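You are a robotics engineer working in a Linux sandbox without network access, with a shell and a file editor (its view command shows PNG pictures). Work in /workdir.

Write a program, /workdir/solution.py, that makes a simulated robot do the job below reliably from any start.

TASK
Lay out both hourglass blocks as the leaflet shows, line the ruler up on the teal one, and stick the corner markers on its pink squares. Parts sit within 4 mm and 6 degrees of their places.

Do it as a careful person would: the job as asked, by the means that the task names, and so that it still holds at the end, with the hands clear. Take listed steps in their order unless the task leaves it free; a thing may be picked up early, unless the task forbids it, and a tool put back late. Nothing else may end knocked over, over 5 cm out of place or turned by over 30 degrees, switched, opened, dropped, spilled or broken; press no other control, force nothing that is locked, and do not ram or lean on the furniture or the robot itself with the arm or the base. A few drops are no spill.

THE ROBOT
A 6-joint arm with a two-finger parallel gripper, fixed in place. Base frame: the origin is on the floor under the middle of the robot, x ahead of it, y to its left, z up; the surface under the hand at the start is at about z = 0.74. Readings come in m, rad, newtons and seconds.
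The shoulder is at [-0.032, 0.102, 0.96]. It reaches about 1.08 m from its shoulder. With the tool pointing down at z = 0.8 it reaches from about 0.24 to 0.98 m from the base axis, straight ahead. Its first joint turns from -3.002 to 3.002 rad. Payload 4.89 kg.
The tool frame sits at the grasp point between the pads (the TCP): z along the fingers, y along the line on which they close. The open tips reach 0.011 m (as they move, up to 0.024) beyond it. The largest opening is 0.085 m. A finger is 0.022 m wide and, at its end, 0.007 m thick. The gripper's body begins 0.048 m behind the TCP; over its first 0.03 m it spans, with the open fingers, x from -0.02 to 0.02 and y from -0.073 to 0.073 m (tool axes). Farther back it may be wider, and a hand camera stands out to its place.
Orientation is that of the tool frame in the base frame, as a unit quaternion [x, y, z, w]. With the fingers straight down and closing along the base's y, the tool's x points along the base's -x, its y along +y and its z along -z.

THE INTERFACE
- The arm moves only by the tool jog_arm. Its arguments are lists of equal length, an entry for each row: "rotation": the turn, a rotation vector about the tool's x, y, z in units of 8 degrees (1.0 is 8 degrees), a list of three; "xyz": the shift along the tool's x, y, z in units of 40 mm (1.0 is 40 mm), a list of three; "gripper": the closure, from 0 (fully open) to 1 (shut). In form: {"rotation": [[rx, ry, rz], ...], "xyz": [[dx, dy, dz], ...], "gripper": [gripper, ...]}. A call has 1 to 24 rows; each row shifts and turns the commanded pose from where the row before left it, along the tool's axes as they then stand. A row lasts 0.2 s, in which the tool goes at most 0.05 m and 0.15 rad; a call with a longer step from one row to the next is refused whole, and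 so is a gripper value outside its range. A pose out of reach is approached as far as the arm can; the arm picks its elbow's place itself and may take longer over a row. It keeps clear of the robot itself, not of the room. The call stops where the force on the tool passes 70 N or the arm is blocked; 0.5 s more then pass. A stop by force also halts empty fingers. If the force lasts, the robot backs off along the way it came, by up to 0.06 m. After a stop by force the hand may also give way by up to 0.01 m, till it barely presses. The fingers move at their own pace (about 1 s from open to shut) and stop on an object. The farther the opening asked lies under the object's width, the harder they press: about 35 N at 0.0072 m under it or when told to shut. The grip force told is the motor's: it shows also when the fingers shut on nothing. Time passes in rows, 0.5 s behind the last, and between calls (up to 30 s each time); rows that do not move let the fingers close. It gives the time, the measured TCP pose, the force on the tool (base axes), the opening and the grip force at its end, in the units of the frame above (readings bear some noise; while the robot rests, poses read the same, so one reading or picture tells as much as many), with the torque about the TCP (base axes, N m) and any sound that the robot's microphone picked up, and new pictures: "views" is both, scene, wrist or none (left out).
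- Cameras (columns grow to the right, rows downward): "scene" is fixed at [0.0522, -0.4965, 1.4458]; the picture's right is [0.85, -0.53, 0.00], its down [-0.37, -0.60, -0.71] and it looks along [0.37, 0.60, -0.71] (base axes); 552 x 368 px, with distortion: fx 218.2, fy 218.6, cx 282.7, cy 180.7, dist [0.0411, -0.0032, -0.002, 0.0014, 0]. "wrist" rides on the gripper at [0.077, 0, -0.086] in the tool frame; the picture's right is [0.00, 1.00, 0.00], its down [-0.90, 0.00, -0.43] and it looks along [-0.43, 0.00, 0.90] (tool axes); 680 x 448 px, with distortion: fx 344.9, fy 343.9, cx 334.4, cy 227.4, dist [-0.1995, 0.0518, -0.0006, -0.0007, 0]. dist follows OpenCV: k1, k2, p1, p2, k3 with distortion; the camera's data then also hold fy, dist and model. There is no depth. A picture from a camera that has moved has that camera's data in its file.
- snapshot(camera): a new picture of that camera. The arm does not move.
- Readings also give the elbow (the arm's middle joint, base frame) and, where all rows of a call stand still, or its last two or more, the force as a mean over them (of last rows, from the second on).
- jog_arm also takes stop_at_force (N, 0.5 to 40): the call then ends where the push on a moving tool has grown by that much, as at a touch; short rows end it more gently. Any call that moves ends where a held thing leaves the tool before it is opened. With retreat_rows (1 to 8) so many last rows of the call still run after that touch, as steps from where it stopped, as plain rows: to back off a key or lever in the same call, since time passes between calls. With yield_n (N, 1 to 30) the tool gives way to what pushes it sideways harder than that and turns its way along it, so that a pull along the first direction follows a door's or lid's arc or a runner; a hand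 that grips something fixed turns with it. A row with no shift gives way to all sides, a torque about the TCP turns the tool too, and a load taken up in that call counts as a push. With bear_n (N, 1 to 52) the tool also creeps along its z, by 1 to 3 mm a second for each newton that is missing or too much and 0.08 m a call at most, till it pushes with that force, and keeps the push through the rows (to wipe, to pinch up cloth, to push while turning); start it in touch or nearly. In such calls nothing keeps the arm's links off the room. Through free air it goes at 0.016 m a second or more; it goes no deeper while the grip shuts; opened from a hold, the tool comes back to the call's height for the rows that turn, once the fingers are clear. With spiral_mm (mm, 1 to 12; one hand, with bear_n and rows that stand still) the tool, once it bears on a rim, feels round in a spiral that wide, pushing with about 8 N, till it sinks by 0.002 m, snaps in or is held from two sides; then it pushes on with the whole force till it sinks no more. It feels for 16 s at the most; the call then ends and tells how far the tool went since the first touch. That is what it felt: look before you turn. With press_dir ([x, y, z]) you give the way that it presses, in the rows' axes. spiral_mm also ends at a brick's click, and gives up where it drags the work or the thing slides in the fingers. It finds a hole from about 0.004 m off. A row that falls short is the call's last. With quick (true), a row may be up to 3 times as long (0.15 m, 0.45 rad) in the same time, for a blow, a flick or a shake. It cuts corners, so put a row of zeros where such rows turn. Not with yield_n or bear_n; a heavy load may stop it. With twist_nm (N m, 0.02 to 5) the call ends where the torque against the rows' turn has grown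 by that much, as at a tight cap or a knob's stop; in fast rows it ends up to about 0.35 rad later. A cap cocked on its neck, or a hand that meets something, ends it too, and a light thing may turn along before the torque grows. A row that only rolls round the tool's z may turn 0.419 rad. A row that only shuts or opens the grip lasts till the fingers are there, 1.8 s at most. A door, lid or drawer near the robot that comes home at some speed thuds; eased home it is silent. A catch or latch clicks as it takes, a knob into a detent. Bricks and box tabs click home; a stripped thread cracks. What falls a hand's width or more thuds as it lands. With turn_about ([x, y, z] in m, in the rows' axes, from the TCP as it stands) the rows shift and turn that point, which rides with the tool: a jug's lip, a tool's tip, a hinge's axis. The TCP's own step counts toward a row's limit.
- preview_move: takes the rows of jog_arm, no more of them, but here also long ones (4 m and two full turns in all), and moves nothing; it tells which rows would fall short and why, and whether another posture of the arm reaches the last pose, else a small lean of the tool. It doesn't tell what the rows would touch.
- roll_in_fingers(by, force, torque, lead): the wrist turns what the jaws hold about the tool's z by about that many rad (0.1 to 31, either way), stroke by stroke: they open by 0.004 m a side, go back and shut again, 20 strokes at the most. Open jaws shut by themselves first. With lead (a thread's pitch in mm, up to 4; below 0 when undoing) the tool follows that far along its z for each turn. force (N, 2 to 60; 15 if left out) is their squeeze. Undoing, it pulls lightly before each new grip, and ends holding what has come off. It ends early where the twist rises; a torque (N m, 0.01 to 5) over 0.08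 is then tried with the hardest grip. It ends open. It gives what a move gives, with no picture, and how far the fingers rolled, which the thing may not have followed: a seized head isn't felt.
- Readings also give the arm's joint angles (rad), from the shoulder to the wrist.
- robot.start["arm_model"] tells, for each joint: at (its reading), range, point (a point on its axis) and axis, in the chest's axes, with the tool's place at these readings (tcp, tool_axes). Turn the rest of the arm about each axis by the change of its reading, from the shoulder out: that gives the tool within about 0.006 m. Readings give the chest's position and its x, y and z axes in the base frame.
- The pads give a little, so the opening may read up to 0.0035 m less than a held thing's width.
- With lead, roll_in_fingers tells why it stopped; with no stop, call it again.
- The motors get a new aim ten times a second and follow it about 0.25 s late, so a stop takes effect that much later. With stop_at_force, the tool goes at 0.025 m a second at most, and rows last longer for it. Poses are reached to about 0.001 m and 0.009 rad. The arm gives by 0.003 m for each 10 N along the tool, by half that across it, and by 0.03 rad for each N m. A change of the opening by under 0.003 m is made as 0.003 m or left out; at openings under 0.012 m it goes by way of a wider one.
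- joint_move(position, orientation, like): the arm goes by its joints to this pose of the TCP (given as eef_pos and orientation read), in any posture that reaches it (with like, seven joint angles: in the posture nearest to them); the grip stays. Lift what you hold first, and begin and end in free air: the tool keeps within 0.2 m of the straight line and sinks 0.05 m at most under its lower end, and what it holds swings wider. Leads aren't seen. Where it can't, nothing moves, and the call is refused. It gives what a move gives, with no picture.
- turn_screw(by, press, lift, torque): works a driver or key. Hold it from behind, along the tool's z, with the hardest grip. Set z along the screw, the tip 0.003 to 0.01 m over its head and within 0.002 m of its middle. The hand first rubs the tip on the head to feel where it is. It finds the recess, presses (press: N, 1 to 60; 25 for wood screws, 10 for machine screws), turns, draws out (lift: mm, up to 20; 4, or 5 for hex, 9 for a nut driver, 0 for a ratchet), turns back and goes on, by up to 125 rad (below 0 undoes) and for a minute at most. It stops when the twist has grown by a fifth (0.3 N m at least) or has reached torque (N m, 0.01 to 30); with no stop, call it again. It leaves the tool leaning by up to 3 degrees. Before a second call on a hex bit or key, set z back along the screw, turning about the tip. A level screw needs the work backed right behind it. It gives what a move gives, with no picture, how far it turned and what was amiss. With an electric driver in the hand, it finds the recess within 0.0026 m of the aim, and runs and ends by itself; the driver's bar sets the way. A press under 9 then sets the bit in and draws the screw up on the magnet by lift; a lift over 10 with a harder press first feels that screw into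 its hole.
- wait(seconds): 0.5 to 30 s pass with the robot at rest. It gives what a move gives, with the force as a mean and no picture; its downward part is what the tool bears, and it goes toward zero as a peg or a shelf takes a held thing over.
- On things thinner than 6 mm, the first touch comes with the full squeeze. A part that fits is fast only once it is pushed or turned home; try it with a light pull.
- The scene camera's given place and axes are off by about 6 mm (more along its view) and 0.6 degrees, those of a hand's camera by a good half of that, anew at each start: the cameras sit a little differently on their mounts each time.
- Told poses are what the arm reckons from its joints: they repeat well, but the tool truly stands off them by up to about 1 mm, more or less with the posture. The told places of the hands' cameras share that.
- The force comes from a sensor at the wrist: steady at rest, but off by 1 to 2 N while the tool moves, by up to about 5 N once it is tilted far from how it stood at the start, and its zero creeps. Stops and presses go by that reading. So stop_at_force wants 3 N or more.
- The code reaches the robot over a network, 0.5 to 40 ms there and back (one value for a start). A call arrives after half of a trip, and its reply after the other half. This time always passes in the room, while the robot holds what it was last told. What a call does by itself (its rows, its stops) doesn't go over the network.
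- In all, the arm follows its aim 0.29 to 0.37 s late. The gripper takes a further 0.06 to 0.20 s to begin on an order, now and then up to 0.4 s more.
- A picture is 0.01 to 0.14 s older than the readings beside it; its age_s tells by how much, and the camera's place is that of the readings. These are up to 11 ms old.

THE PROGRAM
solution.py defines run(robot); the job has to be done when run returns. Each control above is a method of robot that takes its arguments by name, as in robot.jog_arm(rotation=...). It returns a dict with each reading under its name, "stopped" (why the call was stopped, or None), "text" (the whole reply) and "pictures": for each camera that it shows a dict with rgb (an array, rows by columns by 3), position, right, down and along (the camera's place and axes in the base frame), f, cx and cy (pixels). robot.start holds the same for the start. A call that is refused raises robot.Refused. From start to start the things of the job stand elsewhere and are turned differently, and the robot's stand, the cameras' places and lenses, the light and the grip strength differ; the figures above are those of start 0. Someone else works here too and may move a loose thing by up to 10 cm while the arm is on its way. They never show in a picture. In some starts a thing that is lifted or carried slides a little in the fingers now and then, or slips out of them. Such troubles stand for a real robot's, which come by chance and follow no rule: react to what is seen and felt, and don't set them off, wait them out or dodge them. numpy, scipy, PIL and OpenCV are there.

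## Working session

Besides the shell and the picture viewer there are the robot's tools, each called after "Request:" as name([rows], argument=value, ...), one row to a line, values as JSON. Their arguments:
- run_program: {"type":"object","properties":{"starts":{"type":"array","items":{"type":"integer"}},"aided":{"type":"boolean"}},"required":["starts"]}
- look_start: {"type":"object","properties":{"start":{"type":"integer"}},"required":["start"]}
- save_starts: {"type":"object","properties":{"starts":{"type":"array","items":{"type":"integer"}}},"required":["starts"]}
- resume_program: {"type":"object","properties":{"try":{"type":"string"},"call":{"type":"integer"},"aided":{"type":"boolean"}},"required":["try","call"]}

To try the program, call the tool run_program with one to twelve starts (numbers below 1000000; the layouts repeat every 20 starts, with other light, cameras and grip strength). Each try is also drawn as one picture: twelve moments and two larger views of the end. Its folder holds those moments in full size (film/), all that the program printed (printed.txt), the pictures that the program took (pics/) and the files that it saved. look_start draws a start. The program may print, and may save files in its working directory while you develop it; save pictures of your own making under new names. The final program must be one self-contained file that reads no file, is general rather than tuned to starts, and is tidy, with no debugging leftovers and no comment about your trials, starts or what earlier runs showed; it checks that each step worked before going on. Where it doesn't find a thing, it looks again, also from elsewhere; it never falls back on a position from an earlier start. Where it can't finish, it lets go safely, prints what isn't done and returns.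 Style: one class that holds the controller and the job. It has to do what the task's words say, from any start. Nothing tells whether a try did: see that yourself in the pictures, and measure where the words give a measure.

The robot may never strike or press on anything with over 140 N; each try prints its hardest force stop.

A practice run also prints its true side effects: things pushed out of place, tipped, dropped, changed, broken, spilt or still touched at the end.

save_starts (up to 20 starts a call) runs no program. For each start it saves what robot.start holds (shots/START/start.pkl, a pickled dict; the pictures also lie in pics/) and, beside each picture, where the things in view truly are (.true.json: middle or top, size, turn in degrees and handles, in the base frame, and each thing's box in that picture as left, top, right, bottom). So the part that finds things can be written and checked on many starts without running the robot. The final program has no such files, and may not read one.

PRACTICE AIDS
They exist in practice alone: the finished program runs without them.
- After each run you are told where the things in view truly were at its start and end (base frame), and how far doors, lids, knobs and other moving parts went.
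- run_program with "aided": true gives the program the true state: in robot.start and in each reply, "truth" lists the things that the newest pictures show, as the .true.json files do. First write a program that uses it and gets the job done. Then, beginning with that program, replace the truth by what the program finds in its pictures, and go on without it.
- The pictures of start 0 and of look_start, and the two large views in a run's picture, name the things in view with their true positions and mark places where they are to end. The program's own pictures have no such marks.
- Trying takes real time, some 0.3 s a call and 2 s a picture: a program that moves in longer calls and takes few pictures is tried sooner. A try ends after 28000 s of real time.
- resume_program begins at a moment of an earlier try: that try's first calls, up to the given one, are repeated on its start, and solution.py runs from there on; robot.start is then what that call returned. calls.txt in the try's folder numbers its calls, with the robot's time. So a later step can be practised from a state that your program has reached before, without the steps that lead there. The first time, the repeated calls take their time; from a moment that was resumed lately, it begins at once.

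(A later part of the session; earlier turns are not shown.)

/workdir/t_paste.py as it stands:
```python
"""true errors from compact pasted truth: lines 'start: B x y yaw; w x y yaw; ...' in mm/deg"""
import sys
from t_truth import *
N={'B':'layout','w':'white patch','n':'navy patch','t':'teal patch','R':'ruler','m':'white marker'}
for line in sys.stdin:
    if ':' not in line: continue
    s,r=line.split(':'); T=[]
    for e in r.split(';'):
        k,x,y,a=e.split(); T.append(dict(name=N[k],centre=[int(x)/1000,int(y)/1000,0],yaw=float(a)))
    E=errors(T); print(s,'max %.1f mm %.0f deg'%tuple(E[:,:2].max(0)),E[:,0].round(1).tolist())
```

Request:
run_program(starts=[800,801,802,803,804,805,806,807,808,809,810,811])

```text
start 800: the program ran to its end; ended at 574 s after 412 calls; force stops 0; side effects: none; picture: runs/038_start800/film.png
truly, at the start (base frame, m): gridded layout board middle [0.573, 0.322, 0.756], turned -45.0 degrees; white triangle patch middle [0.43, 0.494, 0.752], turned 45.0 degrees; navy triangle patch middle [0.169, 0.478, 0.752], turned 117.0 degrees; white triangle patch middle [0.731, -0.08, 0.752], turned 57.0 degrees; navy triangle patch middle [0.395, 0.21, 0.752], turned -69.0 degrees; teal triangle patch middle [0.364, 0.56, 0.752], turned 45.0 degrees; white triangle patch middle [0.653, 0.038, 0.752], turned -152.0 degrees; teal triangle patch middle [0.31, 0.36, 0.752], turned 104.0 degrees; white triangle patch middle [0.506, 0.134, 0.752], turned -108.0 degrees; knobbed square ruler middle [0.834, 0.111, 0.761], turned 76.0 degrees; white corner marker middle [0.35, 0.462, 0.752], turned 117.0 degrees; white corner marker middle [0.377, 0.658, 0.752], turned -144.0 degrees; white corner marker middle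 [0.28, 0.632, 0.749], turned -45.0 degrees; brown project board middle [0.535, 0.283, 0.744], turned -45.0 degrees
truly, at the end (base frame, m): gridded layout board middle [0.574, 0.322, 0.756], turned -45.0 degrees; white triangle patch middle [0.647, 0.267, 0.764], turned -135.0 degrees; navy triangle patch middle [0.537, 0.375, 0.764], turned -135.0 degrees; white triangle patch middle [0.606, 0.309, 0.764], turned 45.0 degrees; navy triangle patch middle [0.496, 0.418, 0.764], turned 45.0 degrees; teal triangle patch middle [0.647, 0.309, 0.764], turned -45.0 degrees; white triangle patch middle [0.537, 0.419, 0.764], turned -45.0 degrees; teal triangle patch middle [0.606, 0.267, 0.764], turned 135.0 degrees; white triangle patch middle [0.496, 0.376, 0.764], turned 135.0 degrees; knobbed square ruler middle [0.627, 0.261, 0.781], turned -45.0 degrees; white corner marker middle [0.708, 0.274, 0.775], turned 134.0 degrees; white corner marker middle [0.627, 0.193, 0.775], turned -136.0 degrees; white corner marker middle [0.545, 0.275, 0.775], turned -136.0 degrees; brown project board middle [0.535, 0.283, 0.744], turned -45.0 degrees; hourglass blocks leaflet middle [0.735, 0.512, 0.873], turned -45.0 degrees
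All parts are in their places.

start 801: the program ran to its end; ended at 537 s after 418 calls; force stops 0; side effects: none; picture: runs/038_start801/film.png
truly, at the start (base frame, m): gridded layout board middle [0.498, 0.254, 0.756], turned -46.0 degrees; white triangle patch middle [0.354, 0.441, 0.752], turned 59.0 degrees; navy triangle patch middle [0.176, 0.406, 0.752], turned -136.0 degrees; white triangle patch middle [0.678, -0.131, 0.752], turned -44.0 degrees; navy triangle patch middle [0.308, 0.237, 0.752], turned -58.0 degrees; teal triangle patch middle [0.292, 0.495, 0.752], turned 44.0 degrees; white triangle patch middle [0.558, -0.042, 0.752], turned -125.0 degrees; teal triangle patch middle [0.241, 0.339, 0.752], turned -136.0 degrees; white triangle patch middle [0.387, 0.099, 0.752], turned 114.0 degrees; knobbed square ruler middle [0.778, -0.016, 0.761], turned -44.0 degrees; white corner marker middle [0.216, 0.237, 0.751], turned -176.0 degrees; white corner marker middle [0.079, 0.427, 0.752], turned 131.0 degrees; white corner marker middle [0.243, 0.578, 0.752], turned -128.0 degrees; brown project board middle [0.459, 0.216, 0.744], turned -46.0 degrees
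truly, at the end (base frame, m): gridded layout board middle [0.499, 0.254, 0.756], turned -46.0 degrees; white triangle patch middle [0.571, 0.199, 0.764], turned -136.0 degrees; navy triangle patch middle [0.463, 0.309, 0.764], turned -136.0 degrees; white triangle patch middle [0.531, 0.24, 0.764], turned 44.0 degrees; navy triangle patch middle [0.422, 0.351, 0.764], turned 44.0 degrees; teal triangle patch middle [0.53, 0.199, 0.764], turned 134.0 degrees; white triangle patch middle [0.422, 0.309, 0.764], turned 135.0 degrees; teal triangle patch middle [0.572, 0.24, 0.764], turned -46.0 degrees; white triangle patch middle [0.464, 0.35, 0.764], turned -45.0 degrees; knobbed square ruler middle [0.55, 0.192, 0.781], turned -46.0 degrees; white corner marker middle [0.63, 0.204, 0.775], turned -136.0 degrees; white corner marker middle [0.55, 0.124, 0.775], turned 44.0 degrees; white corner marker middle [0.469, 0.206, 0.775], turned -135.0 degrees; brown project board middle [0.459, 0.216, 0.744], turned -46.0 degrees; hourglass blocks leaflet middle [0.645, 0.461, 0.873], turned -54.0 degrees
All parts are in their places.

start 802: the program ran to its end; ended at 657 s after 489 calls; force stops 0; side effects: none; picture: runs/038_start802/film.png
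truly, at the start (base frame, m): gridded layout board middle [0.636, 0.26, 0.756], turned -44.0 degrees; white triangle patch middle [0.49, 0.43, 0.752], turned 46.0 degrees; navy triangle patch middle [0.37, 0.462, 0.752], turned -136.0 degrees; white triangle patch middle [0.815, -0.12, 0.752], turned 76.0 degrees; navy triangle patch middle [0.461, 0.161, 0.752], turned -151.0 degrees; teal triangle patch middle [0.414, 0.578, 0.752], turned 121.0 degrees; white triangle patch middle [0.681, -0.026, 0.752], turned -158.0 degrees; teal triangle patch middle [0.378, 0.305, 0.752], turned -49.0 degrees; white triangle patch middle [0.578, 0.071, 0.752], turned 162.0 degrees; knobbed square ruler middle [0.922, 0.058, 0.761], turned 75.0 degrees; white corner marker middle [0.478, 0.514, 0.752], turned 94.0 degrees; white corner marker middle [0.204, 0.427, 0.75], turned -23.0 degrees; white corner marker middle [0.267, 0.439, 0.752], turned 63.0 degrees
truly, at the end (base frame, m): gridded layout board middle [0.636, 0.261, 0.756], turned -44.0 degrees; white triangle patch middle [0.669, 0.248, 0.764], turned 46.0 degrees; navy triangle patch middle [0.557, 0.356, 0.764], turned 46.0 degrees; white triangle patch middle [0.558, 0.314, 0.764], turned 136.0 degrees; navy triangle patch middle [0.6, 0.315, 0.764], turned -134.0 degrees; teal triangle patch middle [0.67, 0.206, 0.764], turned 136.0 degrees; white triangle patch middle [0.599, 0.356, 0.764], turned -44.0 degrees; teal triangle patch middle [0.71, 0.249, 0.764], turned -44.0 degrees; white triangle patch middle [0.711, 0.206, 0.764], turned -133.0 degrees; knobbed square ruler middle [0.691, 0.2, 0.781], turned -44.0 degrees; white corner marker middle [0.691, 0.132, 0.775], turned 46.0 degrees; white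 corner marker middle [0.609, 0.212, 0.775], turned -134.0 degrees; white corner marker middle [0.771, 0.214, 0.775], turned 45.0 degrees; brown project board middle [0.598, 0.221, 0.744], turned -44.0 degrees; hourglass blocks leaflet middle [0.785, 0.459, 0.873], turned -44.0 degrees
The patch slipped out of the fingers.
The patch slipped out of the fingers.
The patch slipped out of the fingers.
The patch slipped out of the fingers.
The patch slipped out of the fingers.
All parts are in their places.

start 803: the program ran to its end; ended at 592 s after 438 calls; force stops 0; side effects: none; picture: runs/038_start803/film.png
truly, at the start (base frame, m): gridded layout board middle [0.68, 0.286, 0.756], turned -45.0 degrees; white triangle patch middle [0.536, 0.458, 0.752], turned 45.0 degrees; navy triangle patch middle [0.355, 0.434, 0.752], turned -135.0 degrees; white triangle patch middle [0.873, -0.096, 0.752], turned -75.0 degrees; navy triangle patch middle [0.51, 0.186, 0.752], turned -64.0 degrees; teal triangle patch middle [0.458, 0.649, 0.752], turned 110.0 degrees; white triangle patch middle [0.762, -0.023, 0.752], turned -158.0 degrees; teal triangle patch middle [0.405, 0.277, 0.752], turned 101.0 degrees; white triangle patch middle [0.625, 0.112, 0.752], turned -45.0 degrees; knobbed square ruler middle [0.976, 0.143, 0.761], turned -47.0 degrees; white corner marker middle [0.319, 0.517, 0.752], turned -32.0 degrees; white corner marker middle [0.267, 0.387, 0.748], turned -127.0 degrees; white corner marker middle [0.25, 0.422, 0.752], turned 127.0 degrees; brown project board middle [0.641, 0.247, 0.744], turned -45.0 degrees; hourglass blocks leaflet middle [0.843, 0.471, 0.873], turned -40.0 degrees
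truly, at the end (base frame, m): gridded layout board middle [0.68, 0.287, 0.756], turned -45.0 degrees; white triangle patch middle [0.753, 0.232, 0.764], turned -135.0 degrees; navy triangle patch middle [0.644, 0.341, 0.764], turned -135.0 degrees; white triangle patch middle [0.711, 0.273, 0.764], turned 45.0 degrees; navy triangle patch middle [0.602, 0.382, 0.764], turned 45.0 degrees; teal triangle patch middle [0.712, 0.231, 0.764], turned 135.0 degrees; white triangle patch middle [0.643, 0.383, 0.764], turned -45.0 degrees; teal triangle patch middle [0.753, 0.273, 0.764], turned -45.0 degrees; white triangle patch middle [0.602, 0.341, 0.764], turned 135.0 degrees; knobbed square ruler middle [0.733, 0.226, 0.781], turned -45.0 degrees; white corner marker middle [0.813, 0.238, 0.775], turned -45.0 degrees; white corner marker middle [0.734, 0.158, 0.775], turned -135.0 degrees; white corner marker middle [0.653, 0.238, 0.775], turned 135.0 degrees; brown project board middle [0.641, 0.248, 0.744], turned -45.0 degrees; hourglass blocks leaflet middle [0.843, 0.471, 0.873], turned -40.0 degrees
The patch slipped out of the fingers.
The patch slipped out of the fingers.
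All parts are in their places.

start 804: the program ran to its end; ended at 602 s after 452 calls; force stops 0; side effects: none; picture: runs/038_start804/film.png
truly, at the start (base frame, m): gridded layout board middle [0.644, 0.251, 0.756], turned -45.0 degrees; white triangle patch middle [0.5, 0.423, 0.752], turned 45.0 degrees; navy triangle patch middle [0.236, 0.394, 0.752], turned -66.0 degrees; white triangle patch middle [0.798, -0.134, 0.752], turned 174.0 degrees; navy triangle patch middle [0.434, 0.163, 0.752], turned 137.0 degrees; teal triangle patch middle [0.425, 0.536, 0.752], turned -53.0 degrees; white triangle patch middle [0.661, -0.04, 0.752], turned 94.0 degrees; teal triangle patch middle [0.386, 0.333, 0.752], turned -135.0 degrees; white triangle patch middle [0.59, 0.077, 0.752], turned -45.0 degrees; knobbed square ruler middle [0.943, 0.038, 0.761], turned 25.0 degrees; white corner marker middle [0.445, 0.264, 0.752], turned -176.0 degrees; white corner marker middle [0.322, 0.424, 0.752], turned 60.0 degrees; white corner marker middle [0.342, 0.509, 0.752], turned 73.0 degrees; brown project board middle [0.605, 0.212, 0.744], turned -45.0 degrees
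truly, at the end (base frame, m): gridded layout board middle [0.644, 0.252, 0.756], turned -45.0 degrees; white triangle patch middle [0.566, 0.306, 0.764], turned 136.0 degrees; navy triangle patch middle [0.609, 0.304, 0.764], turned -135.0 degrees; white triangle patch middle [0.607, 0.349, 0.764], turned -45.0 degrees; navy triangle patch middle [0.566, 0.347, 0.764], turned 45.0 degrees; teal triangle patch middle [0.718, 0.237, 0.764], turned -45.0 degrees; white triangle patch middle [0.718, 0.196, 0.764], turned -135.0 degrees; teal triangle patch middle [0.677, 0.197, 0.764], turned 135.0 degrees; white triangle patch middle [0.677, 0.238, 0.764], turned 45.0 degrees; knobbed square ruler middle [0.697, 0.191, 0.781], turned -45.0 degrees; white corner marker middle [0.698, 0.123, 0.775], turned 135.0 degrees; white corner marker middle [0.615, 0.203, 0.775], turned 45.0 degrees; white corner marker middle [0.778, 0.204, 0.775], turned 45.0 degrees; brown project board middle [0.605, 0.212, 0.744], turned -45.0 degrees; hourglass blocks leaflet middle [0.841, 0.43, 0.873], turned -32.0 degrees
The patch slipped out of the fingers.
The patch slipped out of the fingers.
All parts are in their places.

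start 805: the program ran to its end; ended at 647 s after 476 calls; force stops 0; side effects: none; picture: runs/038_start805/film.png
truly, at the start (base frame, m): gridded layout board middle [0.538, 0.216, 0.756], turned -45.0 degrees; white triangle patch middle [0.394, 0.388, 0.752], turned 45.0 degrees; navy triangle patch middle [0.196, 0.454, 0.752], turned 106.0 degrees; white triangle patch middle [0.713, -0.179, 0.752], turned 156.0 degrees; navy triangle patch middle [0.371, 0.154, 0.752], turned -45.0 degrees; teal triangle patch middle [0.371, 0.514, 0.752], turned -126.0 degrees; white triangle patch middle [0.563, -0.045, 0.752], turned -112.0 degrees; teal triangle patch middle [0.261, 0.263, 0.752], turned -27.0 degrees; white triangle patch middle [0.484, 0.041, 0.752], turned -45.0 degrees; knobbed square ruler middle [0.834, 0.03, 0.761], turned 152.0 degrees; white corner marker middle [0.13, 0.337, 0.752], turned 40.0 degrees; white corner marker middle [0.303, 0.547, 0.752], turned 54.0 degrees; white corner marker middle [0.244, 0.513, 0.752], turned 67.0 degrees; hourglass blocks leaflet middle [0.681, 0.441, 0.873], turned -47.0 degrees; brown project board middle [0.499, 0.177, 0.744], turned -45.0 degrees
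truly, at the end (base frame, m): gridded layout board middle [0.538, 0.216, 0.756], turned -45.0 degrees; white triangle patch middle [0.612, 0.161, 0.764], turned -135.0 degrees; navy triangle patch middle [0.502, 0.271, 0.764], turned -135.0 degrees; white triangle patch middle [0.502, 0.313, 0.764], turned -45.0 degrees; navy triangle patch middle [0.46, 0.312, 0.764], turned 45.0 degrees; teal triangle patch middle [0.611, 0.203, 0.764], turned -45.0 degrees; white triangle patch middle [0.461, 0.271, 0.764], turned 135.0 degrees; teal triangle patch middle [0.571, 0.161, 0.764], turned 135.0 degrees; white triangle patch middle [0.57, 0.202, 0.764], turned 45.0 degrees; knobbed square ruler middle [0.591, 0.155, 0.781], turned -45.0 degrees; white corner marker middle [0.591, 0.086, 0.775], turned -45.0 degrees; white corner marker middle [0.671, 0.167, 0.775], turned 45.0 degrees; white corner marker middle [0.51, 0.167, 0.775], turned 135.0 degrees; brown project board middle [0.499, 0.177, 0.744], turned -45.0 degrees; hourglass blocks leaflet middle [0.681, 0.441, 0.873], turned -47.0 degrees
The patch slipped out of the fingers.
The patch slipped out of the fingers.
The patch slipped out of the fingers.
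The marker slipped out of the fingers.
All parts are in their places.

start 806: the program ran to its end; ended at 608 s after 457 calls; force stops 0; side effects: none; picture: runs/038_start806/film.png
truly, at the start (base frame, m): gridded layout board middle [0.573, 0.18, 0.756], turned -45.0 degrees; white triangle patch middle [0.43, 0.352, 0.752], turned 45.0 degrees; navy triangle patch middle [0.231, 0.459, 0.749], turned -140.0 degrees; white triangle patch middle [0.765, -0.166, 0.752], turned -43.0 degrees; navy triangle patch middle [0.43, 0.112, 0.752], turned -50.0 degrees; teal triangle patch middle [0.364, 0.418, 0.752], turned 45.0 degrees; white triangle patch middle [0.635, -0.079, 0.752], turned -135.0 degrees; teal triangle patch middle [0.29, 0.155, 0.75], turned 14.0 degrees; white triangle patch middle [0.523, -0.038, 0.752], turned 90.0 degrees; knobbed square ruler middle [0.846, 0.002, 0.761], turned 136.0 degrees; white corner marker middle [0.351, 0.536, 0.752], turned 124.0 degrees; white corner marker middle [0.166, 0.376, 0.749], turned 134.0 degrees; white corner marker middle [0.238, 0.225, 0.752], turned -52.0 degrees; brown project board middle [0.535, 0.141, 0.744], turned -45.0 degrees
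truly, at the end (base frame, m): gridded layout board middle [0.574, 0.181, 0.756], turned -45.0 degrees; white triangle patch middle [0.606, 0.167, 0.764], turned 45.0 degrees; navy triangle patch middle [0.538, 0.235, 0.764], turned -135.0 degrees; white triangle patch middle [0.538, 0.276, 0.764], turned -45.0 degrees; navy triangle patch middle [0.497, 0.276, 0.764], turned 45.0 degrees; teal triangle patch middle [0.605, 0.126, 0.764], turned 135.0 degrees; white triangle patch middle [0.497, 0.235, 0.764], turned 135.0 degrees; teal triangle patch middle [0.647, 0.167, 0.764], turned -45.0 degrees; white triangle patch middle [0.647, 0.125, 0.764], turned -135.0 degrees; knobbed square ruler middle [0.627, 0.118, 0.781], turned -45.0 degrees; white corner marker middle [0.707, 0.13, 0.775], turned 135.0 degrees; white corner marker middle [0.546, 0.131, 0.775], turned -45.0 degrees; white corner marker middle [0.626, 0.049, 0.775], turned -135.0 degrees; brown project board middle [0.535, 0.142, 0.744], turned -45.0 degrees; hourglass blocks leaflet middle [0.718, 0.36, 0.873], turned -49.0 degrees
The patch slipped out of the fingers.
The ruler slipped out of the fingers.
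All parts are in their places.

start 807: the program ran to its end; ended at 671 s after 515 calls; force stops 0; side effects: none; picture: runs/038_start807/film.png
truly, at the start (base frame, m): gridded layout board middle [0.538, 0.357, 0.756], turned -45.0 degrees; white triangle patch middle [0.394, 0.529, 0.752], turned 45.0 degrees; navy triangle patch middle [0.195, 0.487, 0.752], turned 57.0 degrees; white triangle patch middle [0.754, -0.031, 0.751], turned -33.0 degrees; navy triangle patch middle [0.373, 0.289, 0.752], turned 171.0 degrees; teal triangle patch middle [0.333, 0.571, 0.752], turned 45.0 degrees; white triangle patch middle [0.629, -0.051, 0.749], turned -43.0 degrees; teal triangle patch middle [0.28, 0.439, 0.752], turned -135.0 degrees; white triangle patch middle [0.474, 0.168, 0.752], turned -49.0 degrees; knobbed square ruler middle [0.844, 0.145, 0.761], turned -10.0 degrees; white corner marker middle [0.282, 0.671, 0.752], turned -149.0 degrees; white corner marker middle [0.325, 0.371, 0.752], turned -20.0 degrees; white corner marker middle [0.379, 0.667, 0.75], turned -152.0 degrees
truly, at the end (base frame, m): gridded layout board middle [0.538, 0.358, 0.756], turned -45.0 degrees; white triangle patch middle [0.461, 0.412, 0.764], turned 135.0 degrees; navy triangle patch middle [0.461, 0.453, 0.764], turned 45.0 degrees; white triangle patch middle [0.502, 0.453, 0.764], turned -45.0 degrees; navy triangle patch middle [0.503, 0.412, 0.764], turned -135.0 degrees; teal triangle patch middle [0.571, 0.302, 0.764], turned 134.0 degrees; white triangle patch middle [0.612, 0.302, 0.764], turned -135.0 degrees; teal triangle patch middle [0.612, 0.344, 0.764], turned -45.0 degrees; white triangle patch middle [0.57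, 0.344, 0.764], turned 45.0 degrees; knobbed square ruler middle [0.59, 0.296, 0.781], turned -45.0 degrees; white corner marker middle [0.591, 0.227, 0.775], turned -135.0 degrees; white corner marker middle [0.672, 0.309, 0.775], turned -45.0 degrees; white corner marker middle [0.509, 0.308, 0.775], turned -135.0 degrees; brown project board middle [0.499, 0.318, 0.744], turned -45.0 degrees; hourglass blocks leaflet middle [0.724, 0.532, 0.873], turned -51.0 degrees
The patch slipped out of the fingers.
The patch slipped out of the fingers.
The patch slipped out of the fingers.
The patch slipped out of the fingers.
The patch slipped out of the fingers.
All parts are in their places.

start 808: the program ran to its end; ended at 571 s after 433 calls; force stops 0; side effects: none; picture: runs/038_start808/film.png
truly, at the start (base frame, m): gridded layout board middle [0.569, 0.254, 0.756], turned -44.0 degrees; white triangle patch middle [0.423, 0.425, 0.752], turned 46.0 degrees; navy triangle patch middle [0.182, 0.363, 0.752], turned -35.0 degrees; white triangle patch middle [0.738, -0.125, 0.752], turned -88.0 degrees; navy triangle patch middle [0.349, 0.217, 0.752], turned 152.0 degrees; teal triangle patch middle [0.421, 0.531, 0.752], turned 50.0 degrees; white triangle patch middle [0.594, -0.047, 0.752], turned 3.0 degrees; teal triangle patch middle [0.281, 0.311, 0.752], turned 42.0 degrees; white triangle patch middle [0.469, 0.107, 0.752], turned 99.0 degrees; knobbed square ruler middle [0.836, 0.038, 0.761], turned -26.0 degrees; white corner marker middle [0.255, 0.411, 0.752], turned -97.0 degrees; white corner marker middle [0.337, 0.43, 0.752], turned 44.0 degrees; white corner marker middle [0.321, 0.509, 0.752], turned -63.0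 degrees
truly, at the end (base frame, m): gridded layout board middle [0.569, 0.255, 0.756], turned -44.0 degrees; white triangle patch middle [0.644, 0.2, 0.764], turned -134.0 degrees; navy triangle patch middle [0.491, 0.349, 0.764], turned 46.0 degrees; white triangle patch middle [0.602, 0.241, 0.764], turned 46.0 degrees; navy triangle patch middle [0.533, 0.309, 0.764], turned -134.0 degrees; teal triangle patch middle [0.602, 0.199, 0.764], turned 136.0 degrees; white triangle patch middle [0.491, 0.308, 0.764], turned 136.0 degrees; teal triangle patch middle [0.643, 0.242, 0.764], turned -44.0 degrees; white triangle patch middle [0.532, 0.35, 0.764], turned -45.0 degrees; knobbed square ruler middle [0.622, 0.194, 0.781], turned -44.0 degrees; white corner marker middle [0.623, 0.127, 0.775], turned 136.0 degrees; white corner marker middle [0.703, 0.208, 0.775], turned 46.0 degrees; white corner marker middle [0.54, 0.206, 0.775], turned -44.0 degrees; brown project board middle [0.531, 0.215, 0.744], turned -44.0 degrees; hourglass blocks leaflet middle [0.753, 0.435, 0.873], turned -53.0 degrees
The patch slipped out of the fingers.
The marker slipped out of the fingers.
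All parts are in their places.

start 809: the program ran to its end; ended at 608 s after 438 calls; force stops 0; side effects: none; picture: runs/038_start809/film.png
truly, at the start (base frame, m): gridded layout board middle [0.529, 0.156, 0.756], turned -45.0 degrees; white triangle patch middle [0.387, 0.329, 0.752], turned 45.0 degrees; navy triangle patch middle [0.179, 0.305, 0.752], turned 102.0 degrees; white triangle patch middle [0.689, -0.237, 0.752], turned -129.0 degrees; navy triangle patch middle [0.347, 0.126, 0.752], turned 125.0 degrees; teal triangle patch middle [0.321, 0.395, 0.752], turned 45.0 degrees; white triangle patch middle [0.606, -0.126, 0.752], turned 48.0 degrees; teal triangle patch middle [0.264, 0.214, 0.752], turned 65.0 degrees; white triangle patch middle [0.431, -0.049, 0.752], turned 17.0 degrees; knobbed square ruler middle [0.742, -0.042, 0.761], turned -45.0 degrees; white corner marker middle [0.278, 0.475, 0.752], turned -116.0 degrees; white corner marker middle [0.343, 0.494, 0.75], turned -72.0 degrees; white corner marker middle [0.186, 0.465, 0.744], turned -115.0 degrees; brown project board middle [0.49, 0.117, 0.744], turned -45.0 degrees; hourglass blocks leaflet middle [0.76, 0.268, 0.873], turned -45.0 degrees
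truly, at the end (base frame, m): gridded layout board middle [0.529, 0.156, 0.756], turned -45.0 degrees; white triangle patch middle [0.602, 0.101, 0.764], turned -136.0 degrees; navy triangle patch middle [0.453, 0.252, 0.764], turned 44.0 degrees; white triangle patch middle [0.562, 0.142, 0.764], turned 44.0 degrees; navy triangle patch middle [0.493, 0.211, 0.764], turned -136.0 degrees; teal triangle patch middle [0.602, 0.142, 0.764], turned -45.0 degrees; white triangle patch middle [0.452, 0.211, 0.764], turned 135.0 degrees; teal triangle patch middle [0.561, 0.101, 0.764], turned 135.0 degrees; white triangle patch middle [0.494, 0.252, 0.764], turned -45.0 degrees; knobbed square ruler middle [0.581, 0.095, 0.781], turned -45.0 degrees; white corner marker middle [0.663, 0.106, 0.775], turned 134.0 degrees; white corner marker middle [0.5, 0.108, 0.775], turned -135.0 degrees; white corner marker middle [0.581, 0.027, 0.775], turned 134.0 degrees; brown project board middle [0.49, 0.117, 0.744], turned -45.0 degrees; hourglass blocks leaflet middle [0.76, 0.268, 0.873], turned -45.0 degrees
The patch slipped out of the fingers.
All parts are in their places.

start 810: the program ran to its end; ended at 557 s after 428 calls; force stops 0; side effects: none; picture: runs/038_start810/film.png
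truly, at the start (base frame, m): gridded layout board middle [0.68, 0.286, 0.756], turned -45.0 degrees; white triangle patch middle [0.536, 0.458, 0.752], turned 45.0 degrees; navy triangle patch middle [0.355, 0.434, 0.752], turned -135.0 degrees; white triangle patch middle [0.878, -0.104, 0.752], turned 1.0 degrees; navy triangle patch middle [0.483, 0.184, 0.752], turned -77.0 degrees; teal triangle patch middle [0.471, 0.644, 0.752], turned 100.0 degrees; white triangle patch middle [0.71, -0.001, 0.752], turned 58.0 degrees; teal triangle patch middle [0.398, 0.339, 0.752], turned 130.0 degrees; white triangle patch middle [0.585, 0.116, 0.752], turned 30.0 degrees; knobbed square ruler middle [0.969, 0.107, 0.761], turned 27.0 degrees; white corner marker middle [0.298, 0.491, 0.752], turned 48.0 degrees; white corner marker middle [0.378, 0.588, 0.749], turned -41.0 degrees; white corner marker middle [0.45, 0.517, 0.752], turned 158.0 degrees; brown project board middle [0.641, 0.247, 0.744], turned -45.0 degrees
truly, at the end (base frame, m): gridded layout board middle [0.68, 0.287, 0.756], turned -45.0 degrees; white triangle patch middle [0.753, 0.232, 0.764], turned -135.0 degrees; navy triangle patch middle [0.644, 0.342, 0.764], turned -135.0 degrees; white triangle patch middle [0.643, 0.383, 0.764], turned -45.0 degrees; navy triangle patch middle [0.602, 0.383, 0.764], turned 45.0 degrees; teal triangle patch middle [0.754, 0.273, 0.764], turned -45.0 degrees; white triangle patch middle [0.602, 0.342, 0.764], turned 135.0 degrees; teal triangle patch middle [0.712, 0.232, 0.764], turned 136.0 degrees; white triangle patch middle [0.712, 0.274, 0.764], turned 45.0 degrees; knobbed square ruler middle [0.732, 0.225, 0.781], turned -45.0 degrees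; white corner marker middle [0.732, 0.157, 0.775], turned 45.0 degrees; white corner marker middle [0.651, 0.237, 0.775], turned -134.0 degrees; white corner marker middle [0.813, 0.238, 0.775], turned 136.0 degrees; brown project board middle [0.641, 0.248, 0.744], turned -45.0 degrees; hourglass blocks leaflet middle [0.805, 0.52, 0.873], turned -50.0 degrees
All parts are in their places.

start 811: the program ran to its end; ended at 585 s after 441 calls; force stops 0; side effects: none; picture: runs/038_start811/film.png
truly, at the start (base frame, m): gridded layout board middle [0.604, 0.223, 0.756], turned -44.0 degrees; white triangle patch middle [0.458, 0.394, 0.752], turned 46.0 degrees; navy triangle patch middle [0.372, 0.567, 0.752], turned -149.0 degrees; white triangle patch middle [0.738, -0.17, 0.752], turned -153.0 degrees; navy triangle patch middle [0.376, 0.163, 0.752], turned -120.0 degrees; teal triangle patch middle [0.392, 0.458, 0.752], turned 46.0 degrees; white triangle patch middle [0.649, -0.08, 0.752], turned 3.0 degrees; teal triangle patch middle [0.335, 0.331, 0.752], turned -61.0 degrees; white triangle patch middle [0.51, 0.0, 0.749], turned -79.0 degrees; knobbed square ruler middle [0.906, 0.032, 0.761], turned -172.0 degrees; white corner marker middle [0.299, 0.264, 0.752], turned -12.0 degrees; white corner marker middle [0.208, 0.376, 0.752], turned -147.0 degrees; white corner marker middle [0.524, 0.438, 0.752], turned 142.0 degrees; brown project board middle [0.566, 0.184, 0.744], turned -44.0 degrees; hourglass blocks leaflet middle [0.74, 0.417, 0.873], turned -45.0 degrees
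truly, at the end (base frame, m): gridded layout board middle [0.604, 0.224, 0.756], turned -44.0 degrees; white triangle patch middle [0.678, 0.17, 0.764], turned -134.0 degrees; navy triangle patch middle [0.525, 0.318, 0.764], turned 46.0 degrees; white triangle patch middle [0.636, 0.21, 0.764], turned 46.0 degrees; navy triangle patch middle [0.568, 0.278, 0.764], turned -134.0 degrees; teal triangle patch middle [0.637, 0.169, 0.764], turned 136.0 degrees; white triangle patch middle [0.566, 0.32, 0.764], turned -44.0 degrees; teal triangle patch middle [0.678, 0.211, 0.764], turned -44.0 degrees; white triangle patch middle [0.526, 0.277, 0.764], turned 135.0 degrees; knobbed square ruler middle [0.658, 0.163, 0.781], turned -44.0 degrees; white corner marker middle [0.738, 0.178, 0.775], turned 46.0 degrees; white corner marker middle [0.66, 0.094, 0.775], turned 136.0 degrees; white corner marker middle [0.576, 0.175, 0.775], turned 136.0 degrees; brown project board middle [0.566, 0.184, 0.744], turned -44.0 degrees; hourglass blocks leaflet middle [0.74, 0.417, 0.873], turned -45.0 degrees
The patch slipped out of the fingers.
The patch slipped out of the fingers.
All parts are in their places.
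```

```bash
cd /workdir && cat t_truth.py && ls runs/038_start800 && python3 t_paste.py <<'EOF'
800: B 574 322 -45; w 647 267 -135; n 537 375 -135; w 606 309 45; n 496 418 45; t 647 309 -45; w 537 419 -45; t 606 267 135; w 496 376 135; R 627 261 -45; m 708 274 134; m 627 193 -136; m 545 275 -136
801: B 499 254 -46; w 571 199 -136; n 463 309 -136; w 531 240 44; n 422 351 44; t 530 199 134; w 422 309 135; t 572 240 -46; w 464 350 -45; R 550 192 -46; m 630 204 -136; m 550 124 44; m 469 206 -135
802: B 636 261 -44; w 669 248 46; n 557 356 46; w 558 314 136; n 600 315 -134; t 670 206 136; w 599 356 -44; t 710 249 -44; w 711 206 -133; R 691 200 -44; m 691 132 46; m 609 212 -134; m 771 214 45
803: B 680 287 -45; w 753 232 -135; n 644 341 -135; w 711 273 45; n 602 382 45; t 712 231 135; w 643 383 -45; t 753 273 -45; w 602 341 135; R 733 226 -45; m 813 238 -45; m 734 158 -135; m 653 238 135
804: B 644 252 -45; w 566 306 136; n 609 304 -135; w 607 349 -45; n 566 347 45; t 718 237 -45; w 718 196 -135; t 677 197 135; w 677 238 45; R 697 191 -45; m 698 123 135; m 615 203 45; m 778 204 45
805: B 538 216 -45; w 612 161 -135; n 502 271 -135; w 502 313 -45; n 460 312 45; t 611 203 -45; w 461 271 135; t 571 161 135; w 570 202 45; R 591 155 -45; m 591 86 -45; m 671 167 45; m 510 167 135
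806: B 574 181 -45; w 606 167 45; n 538 235 -135; w 538 276 -45; n 497 276 45; t 605 126 135; w 497 235 135; t 647 167 -45; w 647 125 -135; R 627 118 -45; m 707 130 135; m 546 131 -45; m 626 49 -135
807: B 538 358 -45; w 461 412 135; n 461 453 45; w 502 453 -45; n 503 412 -135; t 571 302 134; w 612 302 -135; t 612 344 -45; w 570 344 45; R 590 296 -45; m 591 227 -135; m 672 309 -45; m 509 308 -135
808: B 569 255 -44; w 644 200 -134; n 491 349 46; w 602 241 46; n 533 309 -134; t 602 199 136; w 491 308 136; t 643 242 -44; w 532 350 -45; R 622 194 -44; m 623 127 136; m 703 208 46; m 540 206 -44
809: B 529 156 -45; w 602 101 -136; n 453 252 44; w 562 142 44; n 493 211 -136; t 602 142 -45; w 452 211 135; t 561 101 135; w 494 252 -45; R 581 95 -45; m 663 106 134; m 500 108 -135; m 581 27 134
810: B 680 287 -45; w 753 232 -135; n 644 342 -135; w 643 383 -45; n 602 383 45; t 754 273 -45; w 602 342 135; t 712 232 136; w 712 274 45; R 732 225 -45; m 732 157 45; m 651 237 -134; m 813 238 136
811: B 604 224 -44; w 678 170 -134; n 525 318 46; w 636 210 46; n 568 278 -134; t 637 169 136; w 566 320 -44; t 678 211 -44; w 526 277 135; R 658 163 -44; m 738 178 46; m 660 94 136; m 576 175 136
EOF
cmp core.py solution.py && echo same; cat runs/038_start8*/printed.txt | sort | uniq -c
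```

```text
"""true final errors of aided runs, from the last truth seen for each laid part"""
import sys,pickle
from core import *
def errors(T):
    b=next(t for t in T if 'layout' in t['name']); B=frame(*b['centre'][:2],0.76,b['yaw']*DEG); out=[]; ruler=None
    for s in HourglassJob.leaflet_steps():
        G=(ruler if s.kind=='marker' else B)@s.place
        C=[t for t in T if s.kind in t['name'] and (s.kind=='ruler' or s.colour in t['name'])]
        t=min(C,key=lambda t:np.linalg.norm(G[:2,3]-t['centre'][:2]))
        if s.kind=='ruler': ruler=frame(*t['centre'][:2],0.768,t['yaw']*DEG)
        out.append((np.linalg.norm(G[:2,3]-t['centre'][:2])*1000,abs(wrap(t['yaw']-yaw_of(G)/DEG,90 if s.kind=='marker' else 360)),t['centre'][2]))
    return np.array(out)
if __name__=='__main__':
    for d in sys.argv[1:]:
        st,L=pickle.load(open(d+'/log.pkl','rb')); T=[t for k,kw,o in L[-6:][::-1] for t in o.get('truth') or []]
        E=errors(T); print(d,'max %.1f mm %.0f deg'%tuple(E[:,:2].max(0)),E[:,0].round(1).tolist())
calls.txt
film
film.png
pics
printed.txt
solution.py
800 max 1.9 mm 1 deg [1.0, 1.9, 1.5, 0.8, 1.3, 1.4, 0.8, 0.6, 0.8, 0.3, 0.0, 1.7]
801 max 1.9 mm 1 deg [1.5, 0.7, 1.0, 0.9, 0.8, 1.6, 1.9, 1.1, 1.2, 1.2, 1.2, 0.5]
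802 max 1.2 mm 1 deg [1.0, 0.7, 1.0, 0.3, 0.8, 1.0, 0.9, 0.6, 0.9, 0.6, 1.2, 1.1]
803 max 1.4 mm 0 deg [0.9, 1.2, 0.1, 0.8, 1.4, 0.7, 0.8, 0.7, 0.8, 1.1, 1.0, 1.1]
804 max 2.3 mm 1 deg [0.9, 1.9, 2.3, 0.8, 0.6, 0.8, 0.6, 0.7, 0.8, 0.3, 1.0, 1.4]
805 max 1.6 mm 0 deg [1.0, 1.6, 0.9, 0.9, 0.5, 1.4, 0.6, 0.7, 0.8, 1.1, 1.0, 0.8]
806 max 1.5 mm 0 deg [0.4, 0.4, 0.1, 0.2, 0.5, 0.7, 0.8, 1.5, 1.2, 1.1, 1.4, 0.3]
807 max 1.4 mm 1 deg [0.4, 0.4, 1.0, 0.2, 0.5, 0.4, 0.6, 0.8, 1.1, 1.2, 1.4, 0.8]
808 max 1.2 mm 1 deg [0.8, 0.7, 1.0, 0.3, 0.5, 0.1, 0.9, 1.2, 1.1, 0.5, 1.0, 1.1]
809 max 2.1 mm 1 deg [1.3, 1.2, 0.9, 0.9, 0.6, 0.7, 0.8, 0.6, 1.3, 2.1, 0.0, 0.3]
810 max 1.3 mm 1 deg [1.0, 1.2, 0.9, 1.2, 1.3, 0.4, 0.8, 0.6, 1.1, 0.3, 0.0, 0.8]
811 max 1.3 mm 1 deg [0.2, 1.3, 1.0, 0.3, 0.7, 0.1, 0.6, 0.4, 0.2, 1.0, 1.3, 1.1]
same
     12 All parts are in their places.
      2 The marker slipped out of the fingers.
     22 The patch slipped out of the fingers.
      1 The ruler slipped out of the fingers.
```

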